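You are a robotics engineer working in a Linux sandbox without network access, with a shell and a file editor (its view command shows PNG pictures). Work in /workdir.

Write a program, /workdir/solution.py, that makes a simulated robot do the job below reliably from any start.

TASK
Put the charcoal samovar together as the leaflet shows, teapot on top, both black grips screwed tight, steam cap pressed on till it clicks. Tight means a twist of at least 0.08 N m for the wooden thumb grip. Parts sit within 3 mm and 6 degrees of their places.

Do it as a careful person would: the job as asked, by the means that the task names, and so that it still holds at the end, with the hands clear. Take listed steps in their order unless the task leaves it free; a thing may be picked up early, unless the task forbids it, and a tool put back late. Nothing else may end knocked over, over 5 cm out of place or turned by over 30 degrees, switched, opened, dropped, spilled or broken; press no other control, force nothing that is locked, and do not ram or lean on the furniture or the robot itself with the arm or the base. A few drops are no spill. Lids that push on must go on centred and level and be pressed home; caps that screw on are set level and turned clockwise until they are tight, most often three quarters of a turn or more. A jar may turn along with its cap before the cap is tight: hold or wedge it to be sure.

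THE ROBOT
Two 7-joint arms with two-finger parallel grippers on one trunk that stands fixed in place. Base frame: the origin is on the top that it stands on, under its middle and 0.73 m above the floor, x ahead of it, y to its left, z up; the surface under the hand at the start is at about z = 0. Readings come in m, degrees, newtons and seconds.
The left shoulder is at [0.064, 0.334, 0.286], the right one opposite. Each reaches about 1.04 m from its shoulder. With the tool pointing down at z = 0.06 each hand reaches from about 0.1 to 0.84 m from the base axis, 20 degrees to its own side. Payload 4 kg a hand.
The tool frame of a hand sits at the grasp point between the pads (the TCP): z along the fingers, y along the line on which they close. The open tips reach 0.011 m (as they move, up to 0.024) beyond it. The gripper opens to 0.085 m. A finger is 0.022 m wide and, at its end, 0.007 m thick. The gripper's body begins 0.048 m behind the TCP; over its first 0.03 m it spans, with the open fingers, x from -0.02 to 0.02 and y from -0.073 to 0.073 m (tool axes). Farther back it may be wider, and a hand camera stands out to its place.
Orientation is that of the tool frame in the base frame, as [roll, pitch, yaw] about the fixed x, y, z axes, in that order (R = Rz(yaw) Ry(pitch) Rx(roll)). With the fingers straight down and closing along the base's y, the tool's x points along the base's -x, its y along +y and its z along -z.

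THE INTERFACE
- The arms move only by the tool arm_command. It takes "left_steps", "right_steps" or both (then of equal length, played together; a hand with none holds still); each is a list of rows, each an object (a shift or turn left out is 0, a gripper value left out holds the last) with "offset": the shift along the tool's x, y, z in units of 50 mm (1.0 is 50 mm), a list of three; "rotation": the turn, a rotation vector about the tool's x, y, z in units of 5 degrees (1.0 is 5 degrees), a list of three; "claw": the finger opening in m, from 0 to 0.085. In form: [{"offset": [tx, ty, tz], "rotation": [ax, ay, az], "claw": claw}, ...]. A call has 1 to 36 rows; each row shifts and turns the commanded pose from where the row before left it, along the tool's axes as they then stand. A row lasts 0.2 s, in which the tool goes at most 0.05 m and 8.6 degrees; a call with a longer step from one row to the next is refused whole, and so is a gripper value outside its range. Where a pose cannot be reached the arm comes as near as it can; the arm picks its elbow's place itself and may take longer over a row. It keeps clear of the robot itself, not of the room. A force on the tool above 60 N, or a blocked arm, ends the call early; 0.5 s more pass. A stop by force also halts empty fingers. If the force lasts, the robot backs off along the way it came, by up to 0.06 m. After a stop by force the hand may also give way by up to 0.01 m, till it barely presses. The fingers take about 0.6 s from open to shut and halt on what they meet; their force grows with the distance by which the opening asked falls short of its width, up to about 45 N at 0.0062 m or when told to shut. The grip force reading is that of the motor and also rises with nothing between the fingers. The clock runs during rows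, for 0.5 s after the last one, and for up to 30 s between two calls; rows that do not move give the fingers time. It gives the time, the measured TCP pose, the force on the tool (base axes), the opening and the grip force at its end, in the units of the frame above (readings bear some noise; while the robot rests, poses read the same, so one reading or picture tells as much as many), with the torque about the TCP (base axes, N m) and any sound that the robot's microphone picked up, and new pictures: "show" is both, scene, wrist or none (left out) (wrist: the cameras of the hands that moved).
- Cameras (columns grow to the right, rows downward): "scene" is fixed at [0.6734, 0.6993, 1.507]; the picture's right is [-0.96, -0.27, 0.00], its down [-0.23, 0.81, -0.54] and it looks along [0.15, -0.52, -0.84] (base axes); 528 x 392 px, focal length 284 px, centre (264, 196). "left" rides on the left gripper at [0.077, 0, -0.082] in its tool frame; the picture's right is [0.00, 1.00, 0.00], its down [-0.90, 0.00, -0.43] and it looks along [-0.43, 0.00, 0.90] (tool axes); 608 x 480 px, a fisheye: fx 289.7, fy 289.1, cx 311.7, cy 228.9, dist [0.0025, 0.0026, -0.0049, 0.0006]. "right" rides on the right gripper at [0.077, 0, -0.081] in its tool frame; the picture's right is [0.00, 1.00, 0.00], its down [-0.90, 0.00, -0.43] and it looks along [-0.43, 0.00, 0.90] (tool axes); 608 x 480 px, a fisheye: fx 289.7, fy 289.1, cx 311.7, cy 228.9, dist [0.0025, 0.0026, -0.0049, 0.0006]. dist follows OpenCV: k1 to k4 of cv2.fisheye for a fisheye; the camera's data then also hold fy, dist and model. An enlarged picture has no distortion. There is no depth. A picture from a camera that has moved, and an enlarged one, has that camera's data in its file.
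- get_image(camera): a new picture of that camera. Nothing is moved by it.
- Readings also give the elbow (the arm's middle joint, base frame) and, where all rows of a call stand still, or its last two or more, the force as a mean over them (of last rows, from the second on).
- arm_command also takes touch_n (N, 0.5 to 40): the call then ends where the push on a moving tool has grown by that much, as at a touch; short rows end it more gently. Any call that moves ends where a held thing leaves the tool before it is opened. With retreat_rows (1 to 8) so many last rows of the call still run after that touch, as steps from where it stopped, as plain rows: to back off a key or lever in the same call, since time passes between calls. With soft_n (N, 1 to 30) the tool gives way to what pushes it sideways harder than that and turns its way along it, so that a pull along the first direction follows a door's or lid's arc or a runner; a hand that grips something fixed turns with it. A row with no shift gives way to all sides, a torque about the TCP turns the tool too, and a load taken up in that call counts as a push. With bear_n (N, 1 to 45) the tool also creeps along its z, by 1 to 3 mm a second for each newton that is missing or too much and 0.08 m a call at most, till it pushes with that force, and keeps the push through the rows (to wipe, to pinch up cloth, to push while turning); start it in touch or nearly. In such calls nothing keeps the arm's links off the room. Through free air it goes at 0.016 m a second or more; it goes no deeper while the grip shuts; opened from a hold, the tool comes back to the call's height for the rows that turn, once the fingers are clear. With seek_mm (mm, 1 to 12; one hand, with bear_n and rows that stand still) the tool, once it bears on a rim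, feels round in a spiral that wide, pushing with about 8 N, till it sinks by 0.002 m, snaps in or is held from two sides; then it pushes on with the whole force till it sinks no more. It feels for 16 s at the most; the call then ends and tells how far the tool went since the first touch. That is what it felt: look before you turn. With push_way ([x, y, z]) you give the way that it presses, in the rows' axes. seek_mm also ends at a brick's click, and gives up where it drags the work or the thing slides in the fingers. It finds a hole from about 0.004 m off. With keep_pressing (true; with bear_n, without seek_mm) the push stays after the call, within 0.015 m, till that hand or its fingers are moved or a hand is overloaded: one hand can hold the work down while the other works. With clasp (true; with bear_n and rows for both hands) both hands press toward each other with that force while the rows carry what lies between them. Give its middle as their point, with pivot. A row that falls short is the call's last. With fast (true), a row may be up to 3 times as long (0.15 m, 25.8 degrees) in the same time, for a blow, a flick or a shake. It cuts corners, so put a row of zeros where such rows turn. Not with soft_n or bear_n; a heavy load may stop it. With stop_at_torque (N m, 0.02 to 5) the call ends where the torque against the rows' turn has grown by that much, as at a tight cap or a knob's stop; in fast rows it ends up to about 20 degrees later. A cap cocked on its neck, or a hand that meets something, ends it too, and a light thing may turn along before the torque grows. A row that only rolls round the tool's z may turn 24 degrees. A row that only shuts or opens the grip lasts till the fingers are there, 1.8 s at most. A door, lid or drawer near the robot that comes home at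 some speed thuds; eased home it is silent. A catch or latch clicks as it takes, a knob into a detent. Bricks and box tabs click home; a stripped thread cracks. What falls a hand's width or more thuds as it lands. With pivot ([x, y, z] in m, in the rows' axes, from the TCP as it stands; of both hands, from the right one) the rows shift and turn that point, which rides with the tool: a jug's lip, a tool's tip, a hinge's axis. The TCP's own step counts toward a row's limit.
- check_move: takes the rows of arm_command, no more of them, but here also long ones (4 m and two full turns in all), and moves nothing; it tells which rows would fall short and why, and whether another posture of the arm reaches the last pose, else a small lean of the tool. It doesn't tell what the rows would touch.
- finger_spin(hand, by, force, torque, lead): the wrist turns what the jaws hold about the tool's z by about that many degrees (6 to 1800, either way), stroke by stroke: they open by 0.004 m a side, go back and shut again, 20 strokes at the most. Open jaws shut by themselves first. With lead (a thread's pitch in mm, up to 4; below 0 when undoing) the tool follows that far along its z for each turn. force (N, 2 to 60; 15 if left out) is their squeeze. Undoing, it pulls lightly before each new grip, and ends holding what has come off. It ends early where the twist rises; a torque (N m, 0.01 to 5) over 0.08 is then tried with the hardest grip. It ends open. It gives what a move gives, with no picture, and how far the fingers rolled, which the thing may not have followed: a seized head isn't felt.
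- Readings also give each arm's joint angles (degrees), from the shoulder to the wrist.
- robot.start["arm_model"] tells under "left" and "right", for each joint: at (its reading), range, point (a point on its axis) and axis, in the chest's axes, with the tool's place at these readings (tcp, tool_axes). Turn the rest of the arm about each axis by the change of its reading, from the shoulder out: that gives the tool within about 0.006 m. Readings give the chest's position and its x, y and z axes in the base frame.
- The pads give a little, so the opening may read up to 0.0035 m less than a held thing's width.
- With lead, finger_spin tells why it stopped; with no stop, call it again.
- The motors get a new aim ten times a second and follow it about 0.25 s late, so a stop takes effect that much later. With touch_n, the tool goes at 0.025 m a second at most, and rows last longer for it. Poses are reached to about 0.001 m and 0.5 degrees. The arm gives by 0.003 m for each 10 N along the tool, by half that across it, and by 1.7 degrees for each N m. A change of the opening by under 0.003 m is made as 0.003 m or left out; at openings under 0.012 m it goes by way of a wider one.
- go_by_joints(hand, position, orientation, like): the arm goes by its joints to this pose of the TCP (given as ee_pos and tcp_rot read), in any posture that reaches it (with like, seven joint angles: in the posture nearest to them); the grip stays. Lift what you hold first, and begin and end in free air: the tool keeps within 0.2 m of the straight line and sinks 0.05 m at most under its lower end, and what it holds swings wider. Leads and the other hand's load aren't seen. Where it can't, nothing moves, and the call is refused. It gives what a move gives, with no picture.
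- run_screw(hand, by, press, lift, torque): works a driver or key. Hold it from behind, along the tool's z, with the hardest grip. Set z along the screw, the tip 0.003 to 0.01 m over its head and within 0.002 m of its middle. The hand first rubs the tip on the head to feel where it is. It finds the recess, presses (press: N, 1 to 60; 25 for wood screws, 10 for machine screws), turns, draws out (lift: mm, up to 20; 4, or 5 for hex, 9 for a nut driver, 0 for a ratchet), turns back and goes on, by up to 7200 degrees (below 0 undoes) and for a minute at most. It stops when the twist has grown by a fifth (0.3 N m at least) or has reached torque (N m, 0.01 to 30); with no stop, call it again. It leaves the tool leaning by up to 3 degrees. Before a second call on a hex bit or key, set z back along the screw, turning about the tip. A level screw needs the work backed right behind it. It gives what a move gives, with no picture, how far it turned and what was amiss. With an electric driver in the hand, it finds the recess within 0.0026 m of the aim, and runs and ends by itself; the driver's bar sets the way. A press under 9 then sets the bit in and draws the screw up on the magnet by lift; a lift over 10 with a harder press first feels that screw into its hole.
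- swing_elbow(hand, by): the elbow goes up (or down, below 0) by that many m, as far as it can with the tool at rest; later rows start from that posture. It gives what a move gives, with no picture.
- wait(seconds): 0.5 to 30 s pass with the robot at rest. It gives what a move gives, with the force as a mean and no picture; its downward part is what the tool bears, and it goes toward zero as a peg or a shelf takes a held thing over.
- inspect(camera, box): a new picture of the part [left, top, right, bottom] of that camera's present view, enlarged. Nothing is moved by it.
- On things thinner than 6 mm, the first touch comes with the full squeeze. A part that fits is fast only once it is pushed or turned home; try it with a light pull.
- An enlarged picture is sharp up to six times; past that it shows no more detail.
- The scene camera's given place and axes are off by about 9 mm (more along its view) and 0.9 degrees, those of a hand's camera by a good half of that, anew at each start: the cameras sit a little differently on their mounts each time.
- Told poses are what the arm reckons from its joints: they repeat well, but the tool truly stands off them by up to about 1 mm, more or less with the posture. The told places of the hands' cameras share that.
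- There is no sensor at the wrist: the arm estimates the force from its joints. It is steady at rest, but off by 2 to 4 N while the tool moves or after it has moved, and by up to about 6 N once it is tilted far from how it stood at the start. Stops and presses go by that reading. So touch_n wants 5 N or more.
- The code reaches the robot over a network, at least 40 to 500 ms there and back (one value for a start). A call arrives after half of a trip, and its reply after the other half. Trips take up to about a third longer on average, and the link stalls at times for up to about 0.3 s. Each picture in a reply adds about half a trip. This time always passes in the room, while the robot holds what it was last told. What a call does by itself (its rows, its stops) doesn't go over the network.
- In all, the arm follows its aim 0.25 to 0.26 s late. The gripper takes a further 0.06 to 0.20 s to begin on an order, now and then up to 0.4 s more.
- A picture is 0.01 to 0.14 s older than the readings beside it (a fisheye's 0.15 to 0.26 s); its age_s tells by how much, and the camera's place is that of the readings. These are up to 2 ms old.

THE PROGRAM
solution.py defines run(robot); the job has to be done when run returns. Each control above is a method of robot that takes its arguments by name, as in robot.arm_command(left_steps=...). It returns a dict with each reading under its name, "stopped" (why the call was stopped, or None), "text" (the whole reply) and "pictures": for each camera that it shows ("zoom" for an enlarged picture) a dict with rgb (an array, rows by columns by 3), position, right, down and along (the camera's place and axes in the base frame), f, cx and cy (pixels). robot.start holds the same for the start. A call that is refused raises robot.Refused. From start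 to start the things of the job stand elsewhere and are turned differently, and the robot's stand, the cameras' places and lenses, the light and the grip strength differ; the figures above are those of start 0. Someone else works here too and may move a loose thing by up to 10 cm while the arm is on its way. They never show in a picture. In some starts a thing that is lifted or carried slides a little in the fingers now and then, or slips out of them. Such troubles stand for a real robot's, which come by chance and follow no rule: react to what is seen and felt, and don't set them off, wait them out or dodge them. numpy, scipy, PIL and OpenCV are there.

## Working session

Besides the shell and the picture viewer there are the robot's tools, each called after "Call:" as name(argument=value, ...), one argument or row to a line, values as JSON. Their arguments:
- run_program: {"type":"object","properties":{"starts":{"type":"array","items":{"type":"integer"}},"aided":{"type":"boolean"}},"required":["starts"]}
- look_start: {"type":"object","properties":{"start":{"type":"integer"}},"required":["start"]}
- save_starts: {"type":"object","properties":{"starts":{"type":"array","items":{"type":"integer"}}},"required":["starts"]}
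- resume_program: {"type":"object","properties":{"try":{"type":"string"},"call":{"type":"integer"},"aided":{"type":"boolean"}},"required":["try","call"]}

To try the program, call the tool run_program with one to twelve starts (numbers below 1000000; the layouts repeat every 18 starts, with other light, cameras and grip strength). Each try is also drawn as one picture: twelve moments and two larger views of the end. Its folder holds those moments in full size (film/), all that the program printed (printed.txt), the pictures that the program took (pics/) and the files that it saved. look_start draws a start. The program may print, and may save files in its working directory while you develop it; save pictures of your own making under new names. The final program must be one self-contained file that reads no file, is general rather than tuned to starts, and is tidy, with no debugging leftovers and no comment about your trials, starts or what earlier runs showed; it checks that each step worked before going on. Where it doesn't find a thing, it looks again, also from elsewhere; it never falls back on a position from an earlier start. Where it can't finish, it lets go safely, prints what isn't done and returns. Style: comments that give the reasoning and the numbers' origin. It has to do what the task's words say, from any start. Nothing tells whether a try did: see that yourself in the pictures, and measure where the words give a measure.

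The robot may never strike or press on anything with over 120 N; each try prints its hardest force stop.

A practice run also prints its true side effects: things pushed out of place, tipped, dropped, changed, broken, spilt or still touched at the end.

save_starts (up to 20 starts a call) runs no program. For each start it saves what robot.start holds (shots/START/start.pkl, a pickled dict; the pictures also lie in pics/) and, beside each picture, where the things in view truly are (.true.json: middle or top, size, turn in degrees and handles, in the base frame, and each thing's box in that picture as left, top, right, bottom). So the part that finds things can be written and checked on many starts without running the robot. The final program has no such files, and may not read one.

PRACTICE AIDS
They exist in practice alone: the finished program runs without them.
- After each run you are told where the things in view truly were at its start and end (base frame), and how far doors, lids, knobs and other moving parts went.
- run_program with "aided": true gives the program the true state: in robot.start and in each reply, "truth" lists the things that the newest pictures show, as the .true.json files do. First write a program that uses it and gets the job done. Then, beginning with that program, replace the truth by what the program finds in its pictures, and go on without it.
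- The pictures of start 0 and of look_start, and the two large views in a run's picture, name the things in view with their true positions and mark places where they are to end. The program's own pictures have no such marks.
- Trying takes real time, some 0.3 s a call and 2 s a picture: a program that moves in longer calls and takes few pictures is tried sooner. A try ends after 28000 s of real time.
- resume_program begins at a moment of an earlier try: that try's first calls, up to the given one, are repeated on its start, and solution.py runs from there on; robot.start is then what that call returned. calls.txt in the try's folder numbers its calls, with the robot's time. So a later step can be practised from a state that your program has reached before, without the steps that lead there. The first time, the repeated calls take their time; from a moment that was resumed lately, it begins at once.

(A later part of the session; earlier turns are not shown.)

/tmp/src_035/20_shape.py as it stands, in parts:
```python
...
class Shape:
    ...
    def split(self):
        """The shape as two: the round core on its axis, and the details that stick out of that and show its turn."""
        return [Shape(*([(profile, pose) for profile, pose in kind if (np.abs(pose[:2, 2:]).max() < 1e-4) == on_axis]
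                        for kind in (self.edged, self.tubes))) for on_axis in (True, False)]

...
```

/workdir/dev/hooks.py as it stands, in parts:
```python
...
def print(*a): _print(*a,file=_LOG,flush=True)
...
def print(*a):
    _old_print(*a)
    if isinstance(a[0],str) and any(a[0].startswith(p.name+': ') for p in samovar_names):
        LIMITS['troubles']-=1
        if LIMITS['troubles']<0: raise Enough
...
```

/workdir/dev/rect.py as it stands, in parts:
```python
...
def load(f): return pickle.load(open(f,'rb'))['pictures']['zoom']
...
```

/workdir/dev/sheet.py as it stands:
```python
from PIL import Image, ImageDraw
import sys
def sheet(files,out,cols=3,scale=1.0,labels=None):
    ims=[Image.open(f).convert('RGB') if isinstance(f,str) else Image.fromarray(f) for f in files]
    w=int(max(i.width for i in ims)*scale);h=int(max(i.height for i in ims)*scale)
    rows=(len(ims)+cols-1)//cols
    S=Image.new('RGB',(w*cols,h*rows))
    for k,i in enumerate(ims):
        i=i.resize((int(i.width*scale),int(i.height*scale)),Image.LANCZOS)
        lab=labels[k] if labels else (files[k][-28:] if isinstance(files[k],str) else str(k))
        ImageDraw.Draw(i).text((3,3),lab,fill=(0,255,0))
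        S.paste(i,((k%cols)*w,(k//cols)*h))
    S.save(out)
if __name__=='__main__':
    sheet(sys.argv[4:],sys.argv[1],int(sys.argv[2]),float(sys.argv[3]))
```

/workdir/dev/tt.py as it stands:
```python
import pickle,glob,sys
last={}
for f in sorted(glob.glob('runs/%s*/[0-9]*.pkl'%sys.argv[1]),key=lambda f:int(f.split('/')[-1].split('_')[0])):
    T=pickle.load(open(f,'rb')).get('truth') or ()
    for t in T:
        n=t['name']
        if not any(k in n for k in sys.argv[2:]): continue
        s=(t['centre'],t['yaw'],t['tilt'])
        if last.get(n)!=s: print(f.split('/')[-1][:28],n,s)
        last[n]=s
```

```bash
cd /workdir && awk '/PLAN ring cover/,/PLAN steam/' runs/040_start12/log.txt | cut -c1-150; python dev/tt.py 040_start12 "ring cover" "charcoal"
```

```text
t240 cpu 68 PLAN ring cover right cost 1.39 w 50 lean 0 tip [ 0.  0. 14.] seat
  039_examine_ring_cover anew 0.84 1950 d [ 0.1  0.2 -0. ] [0.  0.  0.3]
  sink False [-0.8 -0.2  0.2] F [2.4, -1.1, 1.3] op 64.0
  040_held_ring_cover sh 0.76 len 1386 d [-0.8  0.7 -0.5] [ 0.1 -0.1 -0.2] TRUE [-0. -0.  0.] tilt 0/0 dyaw -0
  042_samovar_body sh 0.68 len 890 d [-0.1  0.6 -0. ] [0. 0. 0.] TRUE [ 0.5 -1.6] -0
  044_samovar_body sh 0.68 len 1778 d [ 0.  0. -0.] [0. 0. 0.] TRUE [ 0.5 -1.6] -0
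  046_held_ring_cover sh 0.69 len 1245 d [-0.2  0.   3.4] [-0.1  0.1 -0.7] TRUE [ 0. -1. -0.] tilt 0/0 dyaw -3
  LOAD MOVED [ 0.1  0.1 -3.4] [0.1 0.1 0.7]  TRUE [ 0. -1. -0.] tilt 0/0 dyaw -3
  sink False [ 0.6  0.  -0.4] F [1.8, 1.2, 0.9] op 49.7
  047_ring_cover sh 0.69 len 2992 d [0.4 0.1 0.6] [ 0.1  0.1 -0.1] TRUE [ 0. -0.  0.] tilt 0/0 dyaw -1
  MISFIT ring cover aside 0.5 up 0.2 ang 3.6 due 0.5
t292 call 121 ADVANCE left thumb grip
t292 cpu 73 PLAN left thumb grip right cost 1.63 w 23 lean 0 tip [-0. -0. 11.] seat
  049_examine_left_thumb_grip anew 0.68 709 d [-0.3  0.1  0. ] [0. 0. 0.] TRUE [-0.  0. -0.] tilt 0/0
  sink False [-0.3  0.4  0. ] F [2.9, -0.2, 1.0] op 37.2
  050_held_left_thumb_grip sh 0.58 len 843 d [ 0.2 -0.2  0.3] [ 0.1  0.2 -0. ] TRUE [-0. -0. -1.] tilt 0/0
  051_samovar_body sh 0.72 len 880 d [0.1 0.  0. ] [0. 0. 0.] TRUE [ 0.5 -1.7] -0
  052_ring_cover sh 0.71 len 1647 d [-0.1  0.  -0. ] [0.  0.  0.1] TRUE [ 0. -0.  0.] tilt 0/0 dyaw -1
  054_held_left_thumb_grip sh 0.55 len 814 d [ 0.1 -0.  -0.1] [ 0.1 -0.  -0. ] TRUE [-0. -0. -0.] tilt 0/0
  sink True [0.1 0.2 2.2] F [1.6, -0.5, 2.7] op 22.7
  055_left_thumb_grip sh 0.60 len 1561 d [ 0.4 -0.3  0.8] [ 0.1 -0.3  0. ] TRUE [0. 0. 1.] tilt 0/0
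  MISFIT left thumb grip aside 0.6 up 3.0 ang 0.3 due 2.7
t340 call 144 ADVANCE left thumb grip
  sink False [-0.7  0.1  0. ] F [3.2, -0.7, 2.5] op 42.8
    t 444.6 right STOP the twist at the wrist rose to the torque asked for ['fingers rolled: 63.0'] F [1.8, 0.8, 1.0] op 0.0345
  057_samovar_body sh 0.71 len 1273 d [ 0.1 -0.2  0. ] [ 0.   0.  -0.1] TRUE [ 0.3 -1.7] -0
  058_ring_cover sh 0.73 len 2939 d [ 0.6  0.2 -0. ] [0.  0.  0.3] TRUE [-0. -0.  0.] tilt 0/0 dyaw -0
left thumb grip: the samovar has shifted under the hand
  060_samovar_body sh 0.82 len 1448 d [-0.4 -0.1  0. ] [0. 0. 0.] TRUE [ 0.5 -1.4] -0
t467 call 197 ADVANCE left thumb grip
  sink False [0.4 0.1 0.1] F [3.0, 0.7, 3.3] op 48.4
    t 488.2 right STOP the twist at the wrist rose to the torque asked for ['fingers rolled: 2.0'] F [1.3, -0.1, -0.3] op 0.0345
  061_samovar_body sh 0.61 len 1083 d [-0.3 -2.8 -0. ] [0.  0.  0.8] TRUE [ 0.4 -0.5] -0
  062_ring_cover sh 0.73 len 2860 d [-0.1 -0.4 -0. ] [0.  0.  0.3] TRUE [ 0. -1.  0.] tilt 0/0 dyaw -0
t504 call 212 ADVANCE right thumb grip
t504 cpu 83 PLAN right thumb grip right cost 1.42 w 23 lean 0 tip [-0. -0. 11.] seat
  064_examine_right_thumb_grip anew 0.71 769 d [-0.6  0.4  0. ] [-0.  0.  0.] TRUE [-1. -0. -0.] tilt 0/0
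  sink False [-0.3  0.2 -0.3] F [2.7, -0.1, 1.9] op 37.2
  065_held_right_thumb_grip sh 0.58 len 844 d [ 0.1 -0.   0.4] [0.2 0.2 0. ] TRUE [-0. -0. -0.] tilt 0/0
  067_samovar_body sh 0.61 len 738 d [ 0.2  0.3 -0. ] [0.  0.  0.1] TRUE [ 0.5 -0.8] -0
  068_ring_cover sh 0.66 len 1427 d [-0.3 -0.3 -0. ] [0.  0.  0.4] TRUE [ 0. -1.  0.] tilt 0/0 dyaw 5
  070_held_right_thumb_grip sh 0.62 len 903 d [ 0.   0.  -0.1] [-0.1 -0.  -0. ] TRUE [-0. -1. -1.] tilt 0/0
  sink True [0.2 0.3 7.3] F [1.8, 1.1, 2.4] op 22.7
  071_held_right_thumb_grip sh 0.62 len 905 d [-0.  0.  0.] [-0.  0. -0.] TRUE [-0. -0. -0.] tilt 0/0
  sink True [0.3 0.1 7.5] F [2.1, 0.6, 2.9] op 22.7
  072_held_right_thumb_grip sh 0.62 len 910 d [ 0.  -0.  -0.1] [ 0. -0.  0.] TRUE [-0. -1. -1.] tilt 0/0
  sink True [-0.2  0.1  7.6] F [1.8, 1.0, 1.7] op 22.7
  073_held_right_thumb_grip sh 0.65 len 952 d [-0.  -0.   0.1] [-0.  0. -0.] TRUE [-1. -1. -0.] tilt 0/0
  sink True [0.2 0.2 7.6] F [2.1, 0.5, 1.5] op 22.7
  074_held_right_thumb_grip sh 0.63 len 926 d [ 0.  -0.  -0.1] [0. 0. 0.] TRUE [-1.  0. -1.] tilt 0/0
  sink True [ 0.  -0.3  7.5] F [3.0, 0.7, 2.9] op 22.7
  075_held_right_thumb_grip sh 0.62 len 907 d [-0.  0.  0.] [ 0.   0.1 -0. ] TRUE [-0.  0. -1.] tilt 0/0
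  sink True [0.5 0.6 7.5] F [2.4, -1.1, 2.0] op 22.7
right thumb grip: it does not go in
  sink False [ 0.4  0.6 -0.4] F [2.1, -0.3, 5.2] op 22.7
  076_examine_right_thumb_grip anew 0.70 756 d [-0.3 -0.4  0.4] [ 0.  0. -0.] TRUE [-0.  0. -0.] tilt 0/0
  077_samovar_body sh 0.74 len 1303 d [-0.   0.4 -0. ] [0. 0. 0.] TRUE [ 0.8 -1.1] -0
t613 call 266 ADVANCE right thumb grip
t613 cpu 94 PLAN right thumb grip right cost 1.41 w 23 lean 0 tip [-0.  0. 11.] seat
  078_examine_right_thumb_grip anew 0.63 615 d [ 0.4 -0.3  0. ] [ 0.  0. -0.] TRUE [ 0. -0. -0.] tilt 0/0
  sink False [-0.5 -0.3  0.1] F [3.2, -0.2, 1.3] op 36.8
  079_held_right_thumb_grip sh 0.63 len 921 d [-0.3  0.6  0.6] [0.1 0.2 0. ] TRUE [-0.  0. -1.] tilt 0/0
  081_samovar_body sh 0.59 len 697 d [-0.1  0.1  0. ] [0.  0.  0.1] TRUE [ 0.9 -1.1] -0
  082_ring_cover sh 0.69 len 1648 d [-0.2 -0.2 -0. ] [ 0.   0.  -0.2] TRUE [ 1. -0.  0.] tilt 0/0 dyaw -1
  084_held_right_thumb_grip sh 0.61 len 883 d [ 0. -0.  0.] [ 0.  0. -0.] TRUE [-0. -1. -0.] tilt 0/0
  sink True [0.6 0.6 6.6] F [2.3, -0.1, 1.1] op 22.4
  085_held_right_thumb_grip sh 0.62 len 894 d [ 0. -0. -0.] [-0.  0.  0.] TRUE [-0. -0. -1.] tilt 0/0
  sink True [ 0.2 -0.3  2.1] F [2.5, 1.1, 1.7] op 22.4
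  086_right_thumb_grip sh 0.72 len 1823 d [-0.  -0.4 -0.2] [-0.2 -0.1  0. ] TRUE [ 0. -1. -0.] tilt 0/0
  MISFIT right thumb grip aside 0.8 up 1.9 ang 0.3 due 4.5
t669 call 295 ADVANCE right thumb grip
  sink False [0.1 0.2 0.4] F [2.7, -0.5, 1.9] op 46.4
    t 772.8 right STOP the twist at the wrist rose to the torque asked for ['fingers rolled: 41.0'] F [1.6, 2.0, 2.7] op 0.0345
  088_samovar_body sh 0.72 len 1275 d [ 0.5 -0.4  0. ] [ 0.   0.  -0.2] TRUE [ 0.3 -1.2] -0
  089_ring_cover sh 0.67 len 2980 d [ 0.5 -0.4  0. ] [0.  0.  0.2] TRUE [-1. -1.  0.] tilt 0/0 dyaw -0
t789 call 345 ADVANCE steam cap
t789 cpu 102 PLAN steam cap right cost 2.25 w 16 lean 10 tip [ 0. -0.  5.] seat
003_samovar_body.pkl charcoal samovar ([0.453, -0.073, 0.112], -135.0, 0)
003_samovar_body.pkl ring cover ([0.609, -0.271, 0.025], 130.0, 0)
040_held_ring_cover.pkl ring cover ([0.608, -0.271, 0.085], 130.0, 0)
042_samovar_body.pkl ring cover ([0.474, -0.216, 0.302], -131.0, 0)
046_held_ring_cover.pkl ring cover ([0.474, -0.095, 0.232], -131.0, 0)
047_ring_cover.pkl ring cover ([0.475, -0.096, 0.184], -131.0, 0)
055_left_thumb_grip.pkl ring cover ([0.475, -0.096, 0.184], -132.0, 0)
057_samovar_body.pkl ring cover ([0.475, -0.096, 0.184], -140.0, 0)
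061_samovar_body.pkl charcoal samovar ([0.451, -0.072, 0.112], -134.0, 0)
061_samovar_body.pkl ring cover ([0.473, -0.093, 0.184], -139.0, 0)
086_right_thumb_grip.pkl ring cover ([0.474, -0.093, 0.184], -139.0, 0)
088_samovar_body.pkl ring cover ([0.473, -0.093, 0.184], -134.0, 0)
```

```bash
cd /workdir && export OMP_NUM_THREADS=1 && cat > /tmp/tot.py <<'E'
import pickle,glob,numpy as np
for d in sorted(glob.glob('runs/03[1-5]_*')+glob.glob('runs/040*')):
    seq={0:[],1:[]}
    for f in sorted(glob.glob(d+'/[0-9]*.pkl'),key=lambda f:int(f.split('/')[-1].split('_')[0])):
        if 'glance' in f: continue
        T=pickle.load(open(f,'rb')).get('truth') or ()
        c=[t for t in T if t['name']=='ring cover' and t['centre'][2]>.18 and t['centre'][2]<.187]
        if not c: continue
        c=c[0]
        for g in T:
            if 'grip' in g['name'] and .19<g['centre'][2]<.2:
                side=int((np.array(g['centre'][:2])-c['centre'][:2])@[np.cos(np.radians(c['yaw'])),np.sin(np.radians(c['yaw']))]>0)
                r=((g['yaw']-c['yaw']+180)%360-180)
                if not seq[side] or abs(seq[side][-1]-r)>1: seq[side].append(r)
    print(d,seq)
E
python /tmp/tot.py; ls runs/040_start12/06[678]* runs/040_start12/08[012]*; python dev/sheet.py /tmp/s.png 3 0.8 runs/040_start12/06[678]*.jpg runs/040_start12/08[012]*.jpg
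```

```text
runs/031_start3 {0: [-133.0], 1: [85.0]}
runs/031_start8 {0: [], 1: []}
runs/032_start8 {0: [], 1: []}
runs/033_start0 {0: [], 1: []}
runs/034_start2 {0: [66.0], 1: [-178.0]}
runs/034_start8 {0: [140.0], 1: [-38.0]}
runs/035_start13 {0: [-50.0], 1: [148.0]}
runs/035_start17 {0: [49.0], 1: []}
runs/035_start5 {0: [30.0], 1: [-93.0]}
runs/035_start9 {0: [-44.0], 1: [45.0, 59.0, 45.0]}
runs/040_start1 {0: [-24.0], 1: [39.0]}
runs/040_start10 {0: [174.0], 1: [-172.0, -170.0]}
runs/040_start12 {0: [95.0, 97.0], 1: [-153.0]}
runs/040_start17 {0: [130.0, 133.0], 1: [60.0]}
runs/040_start12/066_glance_right.jpg
runs/040_start12/066_glance_right.pkl
runs/040_start12/067_samovar_body.jpg
runs/040_start12/067_samovar_body.pkl
runs/040_start12/068_ring_cover.jpg
runs/040_start12/068_ring_cover.pkl
runs/040_start12/080_glance_right.jpg
runs/040_start12/080_glance_right.pkl
runs/040_start12/081_samovar_body.jpg
runs/040_start12/081_samovar_body.pkl
runs/040_start12/082_ring_cover.jpg
runs/040_start12/082_ring_cover.pkl
```

View /tmp/s.png

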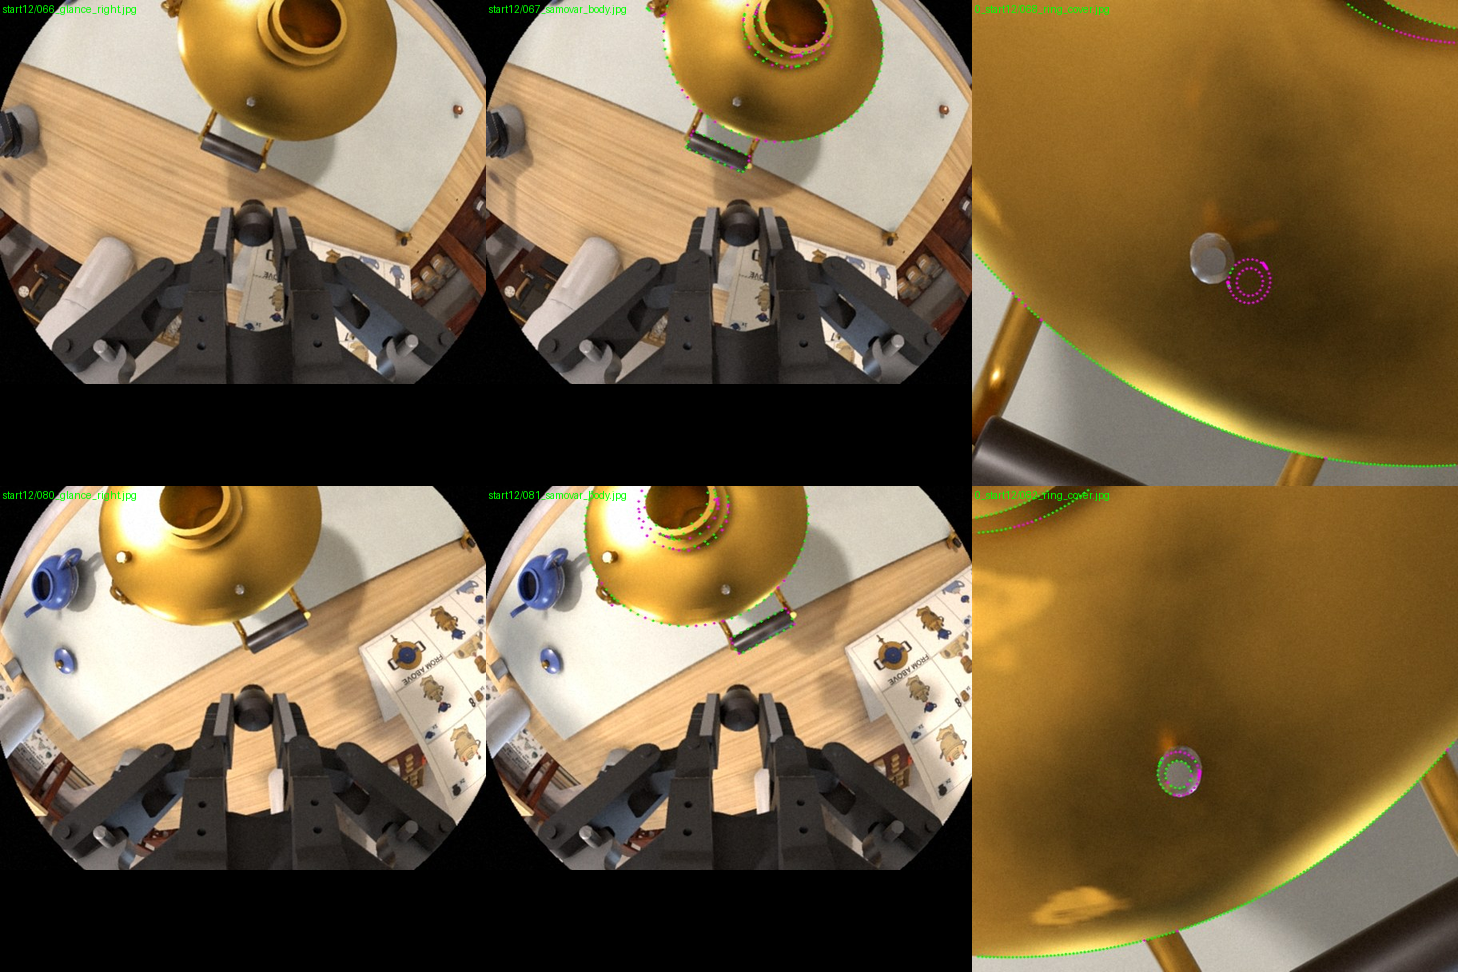

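```bash
cd /workdir && ls dev/src && wc -l dev/src/* && cat dev/src/90_job.py
```

```text
10_math.py
20_shape.py
30_parts.py
35_hand.py
40_fit.py
45_search.py
47_rough.py
50_arm.py
60_scene.py
65_eyes.py
67_find.py
70_plan.py
80_handle.py
90_job.py
   124 dev/src/10_math.py
   136 dev/src/20_shape.py
   124 dev/src/30_parts.py
    53 dev/src/35_hand.py
   144 dev/src/40_fit.py
    70 dev/src/45_search.py
    71 dev/src/47_rough.py
   182 dev/src/50_arm.py
   183 dev/src/60_scene.py
   125 dev/src/65_eyes.py
   204 dev/src/67_find.py
   182 dev/src/70_plan.py
   152 dev/src/80_handle.py
   249 dev/src/90_job.py
  1999 total


# ---------------------------------------------------------------- the job

STROKE = 145 * DEG  # this much roll always fits into the wrist's range, one way round or the other
GRIP_WIDTH = 23 * MM


class Job(Handler):
    def misfit(self, part, pose):
        """How far a pose is off the part's seat: sideways and upward (m), and its tilt or wrong turn (radians)."""
        seat = nearest(part.seats(), pose)
        error = inverse(seat) @ pose
        angle = angle_between(error[:3, 2], Z) if part.round else np.linalg.norm(rotation_vector(error))
        return apart(pose[:3, 3], seat[:3, 3]), error[2, 3], angle

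    def sits_well(self, part, pose):
        aside, up, angle = self.misfit(part, pose)
        if part.proud:
            # Anywhere this near it is threaded on its pin. Lifted again, it might take the cover along.
            return aside < 8 * MM and angle < 20 * DEG
        # The task allows 3 mm and 6 degrees. Two thirds of that are aimed at, as the measurement has its error.
        return max(aside / (3 * MM), abs(up) / (3 * MM), angle / (6 * DEG)) < (2 / 3 if part.placings < 3 else 1)

    def verify(self, part, arm=None):
        """Measures a part on its seat, from two sides at a time. It stays mounted only if it sits well."""
        radius, seen = part.shape.radius + 15 * MM, None
        arm = arm or self.vantage(part.middle, 0.15 + radius, radius)
        views = [arm.look(part.middle, radius)]
        for _ in range(3):
            self.vantage(part.middle, 0.15 + radius, radius, [arm], views[-2:])
            views.append(arm.look(part.middle, radius))
            pose = part.pose if part.round else self.spun(part, views[-2:], part.pose, 30)
            match = self.refit(part, views[-2:], pose, spread(3, 3, 3, 0 if part.round else 3), 8 * MM)
            seen = match.pose if match.share > THERE else seen
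            if match.share > THERE and self.sits_well(part, seen):
                part.pose, part.doubted = upright(seen, part.due()[2, 3]), False
                return
        part.mounted = part.doubted = False
        if seen is None:
            part.forget()
            for rider in self.riders(part):
                rider.doubted = True
            raise Trouble("it is not seen on its seat")
        part.pose = seen
        aside, up, angle = self.misfit(part, seen)
        raise Trouble(f"it sits {aside / MM:.1f} mm aside, {up / MM:.1f} mm high and {angle / DEG:.0f} degrees askew")

    def bring(self, part):
        """Takes a part to its seat, or to a place on the board from where it can be taken better."""
        if part.pose is None:
            self.find([part], part.last_seen)
            if part.pose is None or self.sits_well(part, part.pose):
                part.suppose_seated()
                raise Trouble("it is not found anywhere else, so it is looked for on its seat")
        arm, target = self.take(part)
        part.fast, part.strokes, arm.clicked = False, 0, False
        if not target.is_seat:
            self.set_down(arm, target)
            return
        self.check_seat(arm)
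        self.put(arm, self.seat_target(part))
        if part is self.cap:
            # Pushed this far it stands firm. It would slide between the pads at 15 N, before it clicks.
            arm.command([{}] * 5, bear_n=11)
            part.fast = arm.clicked
        part.mounted, part.doubted, part.placings = True, True, part.placings + 1
        self.let_go(arm)
        part.pose = raised(part.pose, -part.drop)
        for rider in self.riders(part):
            rider.pose = nearest(rider.seats(), rider.pose)
        self.verify(part, arm)

    def stand_over(self, point, yaws, sweep=0.0):
        """Brings an upright hand over point, in that one of its yaws(arm) from which it can best roll by sweep."""
        choices = [(arm.strain(tool_pose(point, yaw - np.linspace(0, sweep, 12))).mean()
                    + 2 * apart(arm.pose[:3, 3], point), arm, tool_pose(point, yaw))
                   for arm in self.arms for yaw in yaws(arm)]
        for cost, arm, tool in sorted(choices, key=lambda choice: choice[0]):
            if np.isfinite(cost) and self.reach(arm, raised(tool, 45 * MM), [tool]):
                return arm, tool
        raise Trouble("neither hand can stand upright over it")

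    def straddle(self, grip, sweep):
        """Lowers open fingers round a thumb grip, to close along the cover's rim and on the grip's due place.

        Each pinch then also turns the cover back to the body's heading.
        """
        axis, due = self.body.pose[:3, 3], grip.due()[:3, 3]
        radial = heading(due - axis)
        point = due + (apart(grip.pose[:3, 3], axis) - apart(due, axis)) * level(radial)
        point += (11 * MM + tip_reach(GRIP_WIDTH)) * Z  # the tips reach down to where the grip's head begins
        arm, tool = self.stand_over(point, lambda arm: (radial, radial + np.pi), sweep)
        arm.fingers(GRIP_WIDTH + 14 * MM + 2 * apart(grip.pose[:3, 3], due))
        if arm.sink(tool, 30 * MM, 0, 5 * MM, TOUCH + 3):
            raise Trouble("the fingers met something on the way down")
        return arm, tool

    def screw(self, grip):
        """Turns a thumb grip clockwise until it withstands 0.13 N m, which is well over the 0.08 asked for."""
        arm, tool = self.straddle(grip, STROKE)
        # The thread takes three turns and runs freely up to its last 30 degrees. Quick strokes stay short of that.
        while grip.strokes < 7:
            arm.fingers(GRIP_WIDTH - 3 * MM)
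            if arm.opening < GRIP_WIDTH - 2.5 * MM:
                grip.doubted = True
                raise Trouble("the fingers missed it")
            arm.roll(STROKE)
            grip.strokes += 1
            arm.fingers(GRIP_WIDTH + 8 * MM)
            arm.roll(-STROKE)
            arm.slide(tool)
        # Twisting on at a tight grip would drag the cover and jolt the body, so the calls are short.
        for _ in range(16):
            tight = arm.note(self.robot.finger_spin(hand=arm.side, by=90, force=20, torque=0.13, lead=0.7))
            arm.slide(tool)
            if tight:
                break
        else:
            grip.doubted = True
            raise Trouble("it does not get tight")
        self.let_go(arm)
        self.measure_again(self.cover)
        # Off the wrist's axis, the twist that was felt may have been that of pushing the samovar about.
        if apart(grip.pose[:3, 3], tool[:3, 3]) > 5 * MM:
            raise Trouble("the samovar has shifted under the hand")
        grip.fast = True

    def press(self, cap):
        """Presses the steam cap with the shut finger tips, 5 N harder each time, until it clicks."""
        point = carry(cap.pose, (cap.shape.high[2] + tip_reach(0)) * Z)
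        # The arm yields away from its shoulder as it presses, so the tips' long side is laid that way.
        arm, tool = self.stand_over(point, lambda arm: [heading(point - arm.shoulder)])
        arm.fingers(0)
        arm.clicked = False
        touched = arm.sink(tool, 30 * MM, -4 * MM, 1.5 * MM, TOUCH)
        for force in range(10, 50, 5):
            if touched and not arm.clicked:
                arm.command([{}] * 5, bear_n=force)
        cap.fast, cap.doubted = arm.clicked, not arm.clicked
        arm.slide(raised(tool, 45 * MM))
        arm.fingers(OPEN)
        if not cap.fast:
            raise Trouble("it does not click")

    def measure_again(self, part):
        """Measures the body, and then the place and turn of a part on it."""
        wide = self.keep_track_of_body()[1]
        radius = part.shape.radius + 15 * MM
        view = self.vantage(part.middle, 0.13 + radius, radius).look(part.middle, radius)
        if not self.check_standing(part, [wide, view], 5 * MM, 40):
            part.doubted = True
            raise Trouble(f"the {part.name} is not seen on its seat")

    def true_up(self, part, limit):
        """Measures the turn of a part on its seat, and turns it back by a light pinch if that is over limit."""
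        for _ in range(4):
            self.measure_again(part)
            error = heading((inverse(part.pose) @ nearest(part.seats(), part.pose))[:3, 0])
            if abs(error) < limit:
                return
            plan = self.plan_for(part, self.seat_target(part))
            tool = part.pose @ plan.grasp if plan else None
            if plan and self.reach(plan.arm, raised(tool, HOVER), [tool]):
                self.pinch(part, plan, plan.width - 3 * MM)
                plan.arm.slide(part.pose @ turn(Z * error) @ plan.grasp)
                self.let_go(plan.arm)
        print(f"The {part.name} may be turned by {error / DEG:.0f} degrees.")

    def advance(self, part):
        """Does the next thing that the part needs."""
        if part.doubted:
            if part.host is self.cover:
                self.measure_again(self.cover)  # it may have turned, and the part with it
            self.verify(part)
        elif not part.mounted:
            self.bring(part)
        elif part is self.cap:
            self.press(part)
        else:
            self.screw(part)

    def build_up_to(self, last):
        """Takes one step with the first part that is not done. Returns True once all up to last are, and stay so."""
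        for part in self.parts[:self.parts.index(last) + 1]:
            if not part.done:
                self.advance(part)
                return False
        if last is self.cap:
            # Screwing may have turned the cover. At 55 mm from its axis, each degree puts the grips 1 mm off.
            self.true_up(self.cover, 1.2 * DEG)
            self.cover.doubted = True
            self.verify(self.cover)
        if last is self.parts[-1]:
            self.true_up(self.pot, 3 * DEG)  # the hand may have brushed it
        if last in (self.cap, self.parts[-1]):
            self.true_up(self.key, 3 * DEG)  # it rolls in its socket, or jumps out, when the body is jolted
        return True

    def persist(self, name, step):
        """Repeats a step until it returns True. After a trouble the hands are freed and the body is looked at."""
        troubles, troubled = 0, False
        for _ in range(30):
            try:
                if troubled:
                    for arm in self.arms:
                        self.free_hand(arm)
                    if self.leaflet.pose is not None:
                        self.keep_track_of_body()
                troubled = False
                if step():
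                    return
            except (Trouble, self.robot.Refused) as trouble:
                print(f"{name}: {trouble}")
                troubles, troubled = troubles + 1, True
                if troubles == 14:
                    break
                if troubles % 4 == 0:  # what could not be reached then may be reached from another side now
                    self.refused.clear()
        raise Stuck(f"{name}: given up")

    def survey(self):
        if self.leaflet.pose is None:
            self.get_bearings()
        self.find([*self.parts, self.peg])
        return True

    def assemble(self):
        self.step_back()
        self.persist("first look", self.survey)
        for part in self.parts:
            self.refused.clear()
            self.persist(part.name, functools.partial(self.build_up_to, part))


def run(robot):
    job = Job(robot)
    try:
        job.assemble()
    except (Stuck, Trouble, robot.Refused) as trouble:
        print(trouble)
    for arm in job.arms:
        try:
            job.free_hand(arm)
            job.go_home(arm)
        except (Trouble, robot.Refused) as trouble:
            print(trouble)
    missing = [part.name for part in job.parts if not part.done]
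    print("Not done: " + ", ".join(missing) if missing else "The samovar is put together.")
```

```bash
cd /workdir && cat dev/src/60_scene.py dev/src/65_eyes.py
```

```text
# ---------------------------------------------------------------- the table, and ways across it

class Scene:
    """What is known to stand where, and how an arm gets about among it."""

    def __init__(self, robot):
        self.robot, self.random = robot, np.random.default_rng(0)
        self.arms = [Arm(robot, "left"), Arm(robot, "right")]
        self.body, self.parts = samovar_set()
        self.key, self.cover, *self.grips, self.cap = self.parts[:5]
        self.pot = self.parts[7]
        self.board, self.peg, self.leaflet = furnishings()
        self.refused = []  # (arm, pose) that the arm turned out not to reach
        # The robot's own feet: one under each shoulder, and its mast at the origin.
        self.posts = [Thing("post", Shape([rod((0, 0, 0), (0, 0, 340), 52)]), shift(place * (1, 1, 0)))
                      for place in (np.zeros(3), *(arm.shoulder for arm in self.arms))]

    def things(self, *but):
        """All that stands somewhere known, apart from the board."""
        carried = [arm.load for arm in self.arms]
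        carried += [part for part in self.parts if part.mounted and part.host in carried]
        return [thing for thing in (self.body, *self.parts, self.peg, self.leaflet, *self.posts)
                if thing.pose is not None and thing not in (*but, *carried)]

    def riders(self, thing):
        return [part for part in self.parts if part.mounted and part.host is thing]

    def move(self, thing, pose):
        """Notes a new pose of a thing, and takes what is mounted on it along."""
        for part in self.riders(thing):
            self.move(part, pose @ inverse(thing.pose) @ part.pose)
        thing.pose = pose

    def with_fittings(self, thing):
        """A thing as one with the pieces mounted on it whose places do not hang on how any part has turned."""
        carried, whole = [thing], {"edged": list(thing.shape.edged), "tubes": list(thing.shape.tubes)}
        members = {thing}
        for part in self.parts:  # hosts come before what they carry
            if part.mounted and not part.doubted and part.host in carried:
                carried.append(part)
                for kind, pieces in whole.items():
                    for profile, pose in getattr(part.shape, kind):
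                        pose = inverse(thing.pose) @ part.pose @ pose
                        if (part.round and part.host is thing) or apart(pose[:3, 3], 0) < 5 * MM:
                            pieces.append((profile, pose))
                            members.add(part)
        whole = Thing(thing.name, Shape(*whole.values(), blunt=thing.shape.blunt / DEG), thing.pose)
        whole.members = members
        return whole

    def gap(self, points, things):
        """The least distance of each group of points (last two axes) from the things, up to FAR."""
        flat = points.reshape(-1, 3)
        gap, low, high = np.full(len(flat), FAR), flat.min(0), flat.max(0)
        for thing in things:
            if np.linalg.norm(thing.middle - np.clip(thing.middle, low, high)) < thing.shape.radius + FAR:
                gap = np.minimum(gap, thing.shape.distance(carry(inverse(thing.pose), flat)))
        return gap.reshape(points.shape[:-1]).min(-1)

    def ground(self, points, margin=2 * MM):
        """The height of the table or the board under points; the board counts as margin wider."""
        if self.leaflet.pose is None:  # until the tallest thing has been found, it may stand anywhere
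            return np.full(points.shape[:-1], self.leaflet.shape.high[2])
        return BOARD_TOP * (np.abs(carry(inverse(self.board.pose), points)[..., :2]) < BOARD_HALF + margin).all(-1)

    def height(self, points):
        """The least height of each group of points over the ground."""
        return (points[..., 2] - self.ground(points)).min(-1)

    def route(self, arm, goal):
        """Clear curves to goal, as the pulls on their control points, the shortest first."""
        random = np.random.default_rng(0)
        across = (goal[:3, 3] - arm.pose[:3, 3]) * (1, 1, 0) / 3
        choices = []
        for size in np.linspace(0, 1, 160):
            # Most curves rise first and come down last; some also bow sideways, round what is too tall to cross.
            bow = size * random.normal(0, 0.14, 3) * (1, 1, 0)
            pulls = [bow + size * (random.normal(0, 0.04, 3) + random.uniform(0, 0.45) * Z)
                     + random.uniform(0, min(1, 4 * size)) * sign * across for sign in (-1, 1)]
            path = arm.curve(goal, 40, *pulls)
            run = np.cumsum([0, *np.linalg.norm(np.diff(path[:, :3, 3], axis=0), axis=1)])
            strain = arm.strain(path[2:])
            if np.isfinite(strain).all():
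                choices.append((run[-1] + 0.05 * strain.mean(), pulls, path, run))
        for _, pulls, path, run in sorted(choices, key=lambda choice: choice[0]):
            points = arm.bulk(path)
            gap = np.minimum(self.gap(points, self.things()), self.height(points))
            # A way keeps 25 mm off everything, except where its ends are nearer than that.
            needed = np.minimum(np.minimum(gap[0] + 0.25 * run, gap[-1] + 0.25 * (run[-1] - run)) - 2 * MM, 25 * MM)
            if (gap >= needed).all():
                yield pulls

    def travel(self, arm, goal, onward=()):
        """Takes the hand to goal by a clear way, if it can go on from there through the poses onward."""
        for pulls in itertools.islice(self.route(arm, goal), 4):
            if arm.can_follow(np.array([*arm.curve(goal, 21, *pulls)[1:], *onward])):
                self.go_along(arm, arm.curve(goal, 1501, *pulls), [goal, *onward][-1])
                return True
        return False

    def go_along(self, arm, path, purpose):
        """Follows a path. If the arm is blocked, it backs off, and the pose that it was bound for is given up."""
        # As the hand turns, the elbow may swing out by 90 degrees. Where the forearm could then touch something,
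        # the arm halts every five rows to lift the elbow.
        points = arm.forearm_points(path[::30], (-90, -70, -50, 50, 70, 90))
        risky = np.minimum(self.gap(points, self.things()), self.height(points)) < 20 * MM
        effort, halts = rows_needed(path), []
        for k in 30 * np.flatnonzero(risky[1:]):
            if not halts or effort[k + 30] - effort[halts[-1]] > 5:
                halts.append(k)
        for begin, end in itertools.pairwise(sorted({0, *halts, len(path) - 1})):
            if begin in halts:
                arm.lift_elbow()
            try:
                arm.follow(path[begin:end + 1])
            except Trouble:
                if "left the tool" not in arm.reply["stopped"]:
                    self.refused.append((arm, purpose))
                    done = np.abs(path - arm.pose).sum((1, 2)).argmin()
                    arm.follow(path[done::-1][:500], PACE / 2)
                raise
        if risky[-1]:
            arm.lift_elbow()

    def step_back(self):
        """Takes both hands from their start, level and over everything, to near home, and sets the joints in order."""
        for arm in self.arms:
            arm.follow(arm.curve(frame(arm.pose[:3, :3], arm.home[:3, 3] * (1, 0.8, 1)), 500))
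            arm.unwind()

    def go_home(self, arm):
        if not self.travel(arm, arm.home):
            raise Trouble(f"the {arm.side} arm finds no way home")

    def reach(self, arm, goal, onward=()):
        """Travels with the other arm out of the way. If no way leads there, it tries again from home, unwound."""
        for other in self.arms:
            if other is not arm and np.linalg.norm(other.pose[:3, 3] - other.home[:3, 3]) > 0.03:
                self.go_home(other)
        if self.travel(arm, goal, onward):
            return True
        self.go_home(arm)
        if not arm.load:
            arm.unwind()
        return self.travel(arm, goal, onward)

    def vantage(self, point, distance, radius=0.02, arms=None, unlike=()):
        """Takes a camera to where it sees a ball round point from about that distance; returns its arm.

        It looks as nearly straight down as is easy, and at least 25 degrees otherwise than the views in unlike.
        """
        random, count, choices = self.random, 1500, []
        for arm in arms or self.arms:
            slant = random.uniform(0, 50 * DEG, count)
            back = np.sin(slant)[:, None] * level(random.uniform(0, 2 * np.pi, count)) + np.outer(np.cos(slant), Z)
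            eyes = point + back * distance * random.uniform(0.9, 1.3, (count, 1))
            lean = random.normal(0, 12 * DEG, (count, 3)) * (1, 1, 0) + 0.5 * np.cross(-Z, -back)
            tools = tool_pose(eyes, heading(point - arm.shoulder) + random.uniform(-2.4, 2.4, count), lean)
            tools = tools @ shift(-MOUNT[:3, 3])
            # The picture is free from about 20 degrees outward of the fingers' line to 30 inward, where they show.
            x, y, z = np.einsum("nij,ni->jn", tools[:, :3, :3], -back)
            spare = np.minimum(25 * DEG - np.abs(np.arctan2(x, z) + 5 * DEG), 40 * DEG - np.abs(np.arctan2(y, z)))
            good = (spare > min(radius / distance, 18 * DEG)) & (self.height(carry(tools, [0.03 * Z])) > 0.015)
            for view in unlike:
                good &= angle_between(back, view.camera[:3, 3] - point) > 25 * DEG
            tools, eyes = tools[good], eyes[good]
            cost = (arm.strain(tools) + (slant[good] / (35 * DEG)) ** 2 + (lean_of(tools) / (50 * DEG)) ** 2
                    + 4 * np.linalg.norm(eyes - point, axis=1) + 1.5 * apart(tools[:, :3, 3], arm.pose[:3, 3])
                    + 0.2 * np.linalg.norm(rotation_vector(inverse(arm.pose) @ tools), axis=1))
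            choices += [(c, arm, tool, eye) for c, tool, eye in zip(cost, tools, eyes) if np.isfinite(c)]
        others = [thing for thing in self.things() if np.linalg.norm(thing.middle - point) > 0.01]
        choices = sorted(choices, key=lambda choice: choice[0])[:150]
        for k, (cost, arm, tool, eye) in enumerate(choices):
            sight = self.gap(np.linspace(point + 0.04 * unit(eye - point), eye, 25), others)
            choices[k] = (cost + 60 * max(min(radius, FAR) - sight, 0), arm, tool)
        clear = ((arm, tool) for _, arm, tool in sorted(choices, key=lambda choice: choice[0])
                 if self.gap(arm.bulk(tool), self.things()) > 20 * MM)
        for arm, tool in itertools.islice(clear, 6):
            if self.reach(arm, tool):
                return arm
        raise Trouble("no place to look from is within reach")


# ---------------------------------------------------------------- keeping track of things by sight

THERE = 0.35  # a thing meets 0.5 to 0.9 of its edges where it is expected, and under 0.15 when it is gone


def spread(across, up, tilt, spin):
    """How far a thing may be off: in mm across and along its axis, in degrees of tilt and about its axis."""
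    return np.array([across * MM, across * MM, up * MM, tilt * DEG, tilt * DEG, spin * DEG])


class Eyes(Scene):
    def aim(self, views, thing, pose):
        """Tells the views which things stand in the way of one that is looked for at pose."""
        middle = carry(pose, thing.shape.middle)
        placed = [(other, other.pose) for other in self.things(*thing.members)]
        placed += [(arm.load, arm.pose @ arm.held) for arm in self.arms if arm.load not in (None, thing)]
        for view in views:
            eye, view.blockers = view.camera[:3, 3], []
            for other, at in placed:
                centre = carry(at, other.shape.middle)
                closest = eye + np.clip((centre - eye) @ (middle - eye) / np.sum((middle - eye) ** 2), 0, 1) * (middle - eye)
                if len(other.shape.bands) and np.linalg.norm(centre - closest) < other.shape.radius + thing.shape.radius:
                    view.blockers.append((other.shape, inverse(view.camera) @ at))

    def refit(self, thing, views, pose, allowed, reach=0.0, pivot=None):
        """Fits a thing near pose. With reach, its place in the last view is first searched for that far around."""
        self.aim(views, thing, pose)
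        pivot = pose @ shift(thing.shape.middle[2] * Z) if pivot is None else pivot
        # Coarse rounds draw a fit in from farther, but may also draw a good one off to a neighbouring edge.
        starts = [(FINE, np.zeros(6)), (COARSE + FINE, np.zeros(6))]
        for guess in search(thing.shape, views[-1], [pose], reach, 0.6 * MM, 1) if reach else ():
            found = carry(guess, thing.shape.middle)
            moved, ray = (found - np.array([carry(pose, thing.shape.middle), views[-1].camera[:3, 3]])) @ pivot[:3, :3]
            # The search cannot tell depth, so the likeliest place on the line of sight is taken.
            weighted = ray / (allowed[:3] + 1e-6) ** 2
            starts.append((COARSE + FINE, np.r_[moved - ray * (moved @ weighted) / (ray @ weighted), 0, 0, 0]))
        return max((fit(thing.shape, views, pose, allowed, widths, pivot, x) for widths, x in starts),
                   key=lambda match: match.share)

    def spun(self, thing, views, pose, most=180):
        """The pose turned about its axis, by up to most degrees, to where the thing's details fit best."""
        core, details = thing.shape.split()
        self.aim(views, thing, pose)
        for view in views:
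            view.blockers.append((core, inverse(view.camera) @ pose))
        # Steps of 2 degrees bring a detail 55 mm off the axis to within 1 mm of its place.
        guesses = pose @ standing((0, 0, 0), np.arange(-most, most, 2) * DEG)
        turns = [heading((inverse(pose) @ guess)[:3, 0])
                 for guess in search(details, views[-1], guesses, 1.2 * MM, 1.2 * MM, 12)]
        matches = [fit(details, views, pose @ turn(Z * angle), spread(0.5, 0.5, 0, 3), (4, 3, 2, 1.5, 1)) for angle in turns]
        self.aim(views, thing, pose)
        best = max(matches, key=lambda match: match.merit, default=Match(pose, 0, 0))
        return pose @ turn(Z * heading((inverse(pose) @ best.pose)[:3, 0]))

    def calibrate(self, arm):
        """Measures how the arm's camera sits on its mount, from four views of the open body. Returns these."""
        body, views, seen = self.body, [], []
        top = carry(body.pose, 0.18 * Z)
        outward = heading(top - arm.shoulder)
        # Rolling the hand shows the mount's sideways error and tilt; shifting it shows the error in its roll.
        for roll, beside in ((-100, 0.04), (-10, -0.05), (10, 0.05), (100, -0.04)):
            yaw = outward + roll * DEG
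            position = top + 0.12 * Z + beside * level(yaw + np.pi / 2)
            position -= max(0, apart(position, arm.shoulder) - 0.6) * level(outward)
            if self.reach(arm, tool_pose(position, yaw)):
                view = arm.look(top - 0.02 * Z, 0.125)
                match = self.refit(body, [view], body.pose, spread(15, 15, 1.5, 3), 30 * MM)
                if match.share > 0.5:
                    views.append(view)
                    seen.append(inverse(view.camera) @ match.pose)
        if len(views) < 3:
            raise Trouble(f"the {arm.side} camera does not make out the body")

        def place(x, view):
            return inverse(view.told @ nudge(x[6:])) @ body.pose @ nudge(x[:6])

        marks = np.array([(0, 0, 200), (0, 70, 165), (70, -40, 165), (-70, -40, 165)]) * MM
        allowed = np.r_[spread(20, 0, 0, 5), spread(8, 12, 1, 1)]
        x = allowed * least_squares(lambda u: np.r_[u, np.ravel([
            carry(place(allowed * u, view), marks) - carry(pose, marks) for view, pose in zip(views, seen)]) / (0.3 * MM)],
            np.zeros(12)).x
        x, share, _ = solve(body.shape, views, place, allowed, FINE, x)
        if share < 0.5:
            raise Trouble(f"the {arm.side} camera's views of the body do not agree")
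        arm.fix, body.pose = nudge(x[6:]), body.pose @ nudge(x[:6])
        return views

    def check_standing(self, thing, views, reach, turning, alone=False):
        """Looks for a thing that stands flat at a known height and may have turned by about turning degrees.

        If it is still there, its pose is brought up to date.
        """
        whole, pose = thing if alone else self.with_fittings(thing), thing.pose
        if turning > 5 and not thing.round:
            pose = self.spun(whole, views, pose, turning)
        match = self.refit(whole, views, pose, spread(2, 0, 0, 0 if thing.round else min(turning, 2)), reach)
        if match.share > THERE:
            self.move(thing, match.pose)
        return match.share > THERE

    def check_body(self, arm, turning):
        """Measures the body from where the hand is, which cancels the error of the arm's reckoning around there."""
        view = arm.look(carry(self.body.pose, 0.16 * Z), 0.135)
        return self.check_standing(self.body, [view], 15 * MM, turning), view

    def check_load(self, arm):
        """Measures how the part lies in the fingers: the pads fix it along y, but it may slide and tip between them."""
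        part = arm.load
        view = arm.look(carry(arm.pose @ arm.held, part.shape.middle), part.shape.radius + 12 * MM)
        pose, pivot = arm.pose @ arm.held, arm.pose @ shift((tip_reach(arm.opening) - 5 * MM) * Z)
        allowed = np.r_[np.array([2, 0.5, 1]) * MM, np.array([0.3, 3, 0.5]) * DEG]
        match = self.refit(part, [view], pose, allowed, 5 * MM, pivot)
        if match.share < 0.6:
            tipped = pivot @ turn(np.outer(np.arange(-48, 49, 6) * DEG, Y)) @ inverse(pivot) @ pose
            for guess in search(part.shape, view, tipped, 12 * MM, 1 * MM, 5):
                # The search cannot tell depth, so the part is put back between the pads before it is fitted.
                guess = shift(pivot[:3, 1] * (pivot[:3, 1] @ (pose - guess)[:3, 3])) @ guess
                other = fit(part.shape, [view], guess, allowed * (2, 1, 4, 1, 2, 1), COARSE + FINE, pivot)
                if other.share > match.share + 0.05:
                    match = other
        if match.share < THERE:
            raise Trouble("it is not seen in the fingers")
        arm.held = inverse(arm.pose) @ match.pose
```

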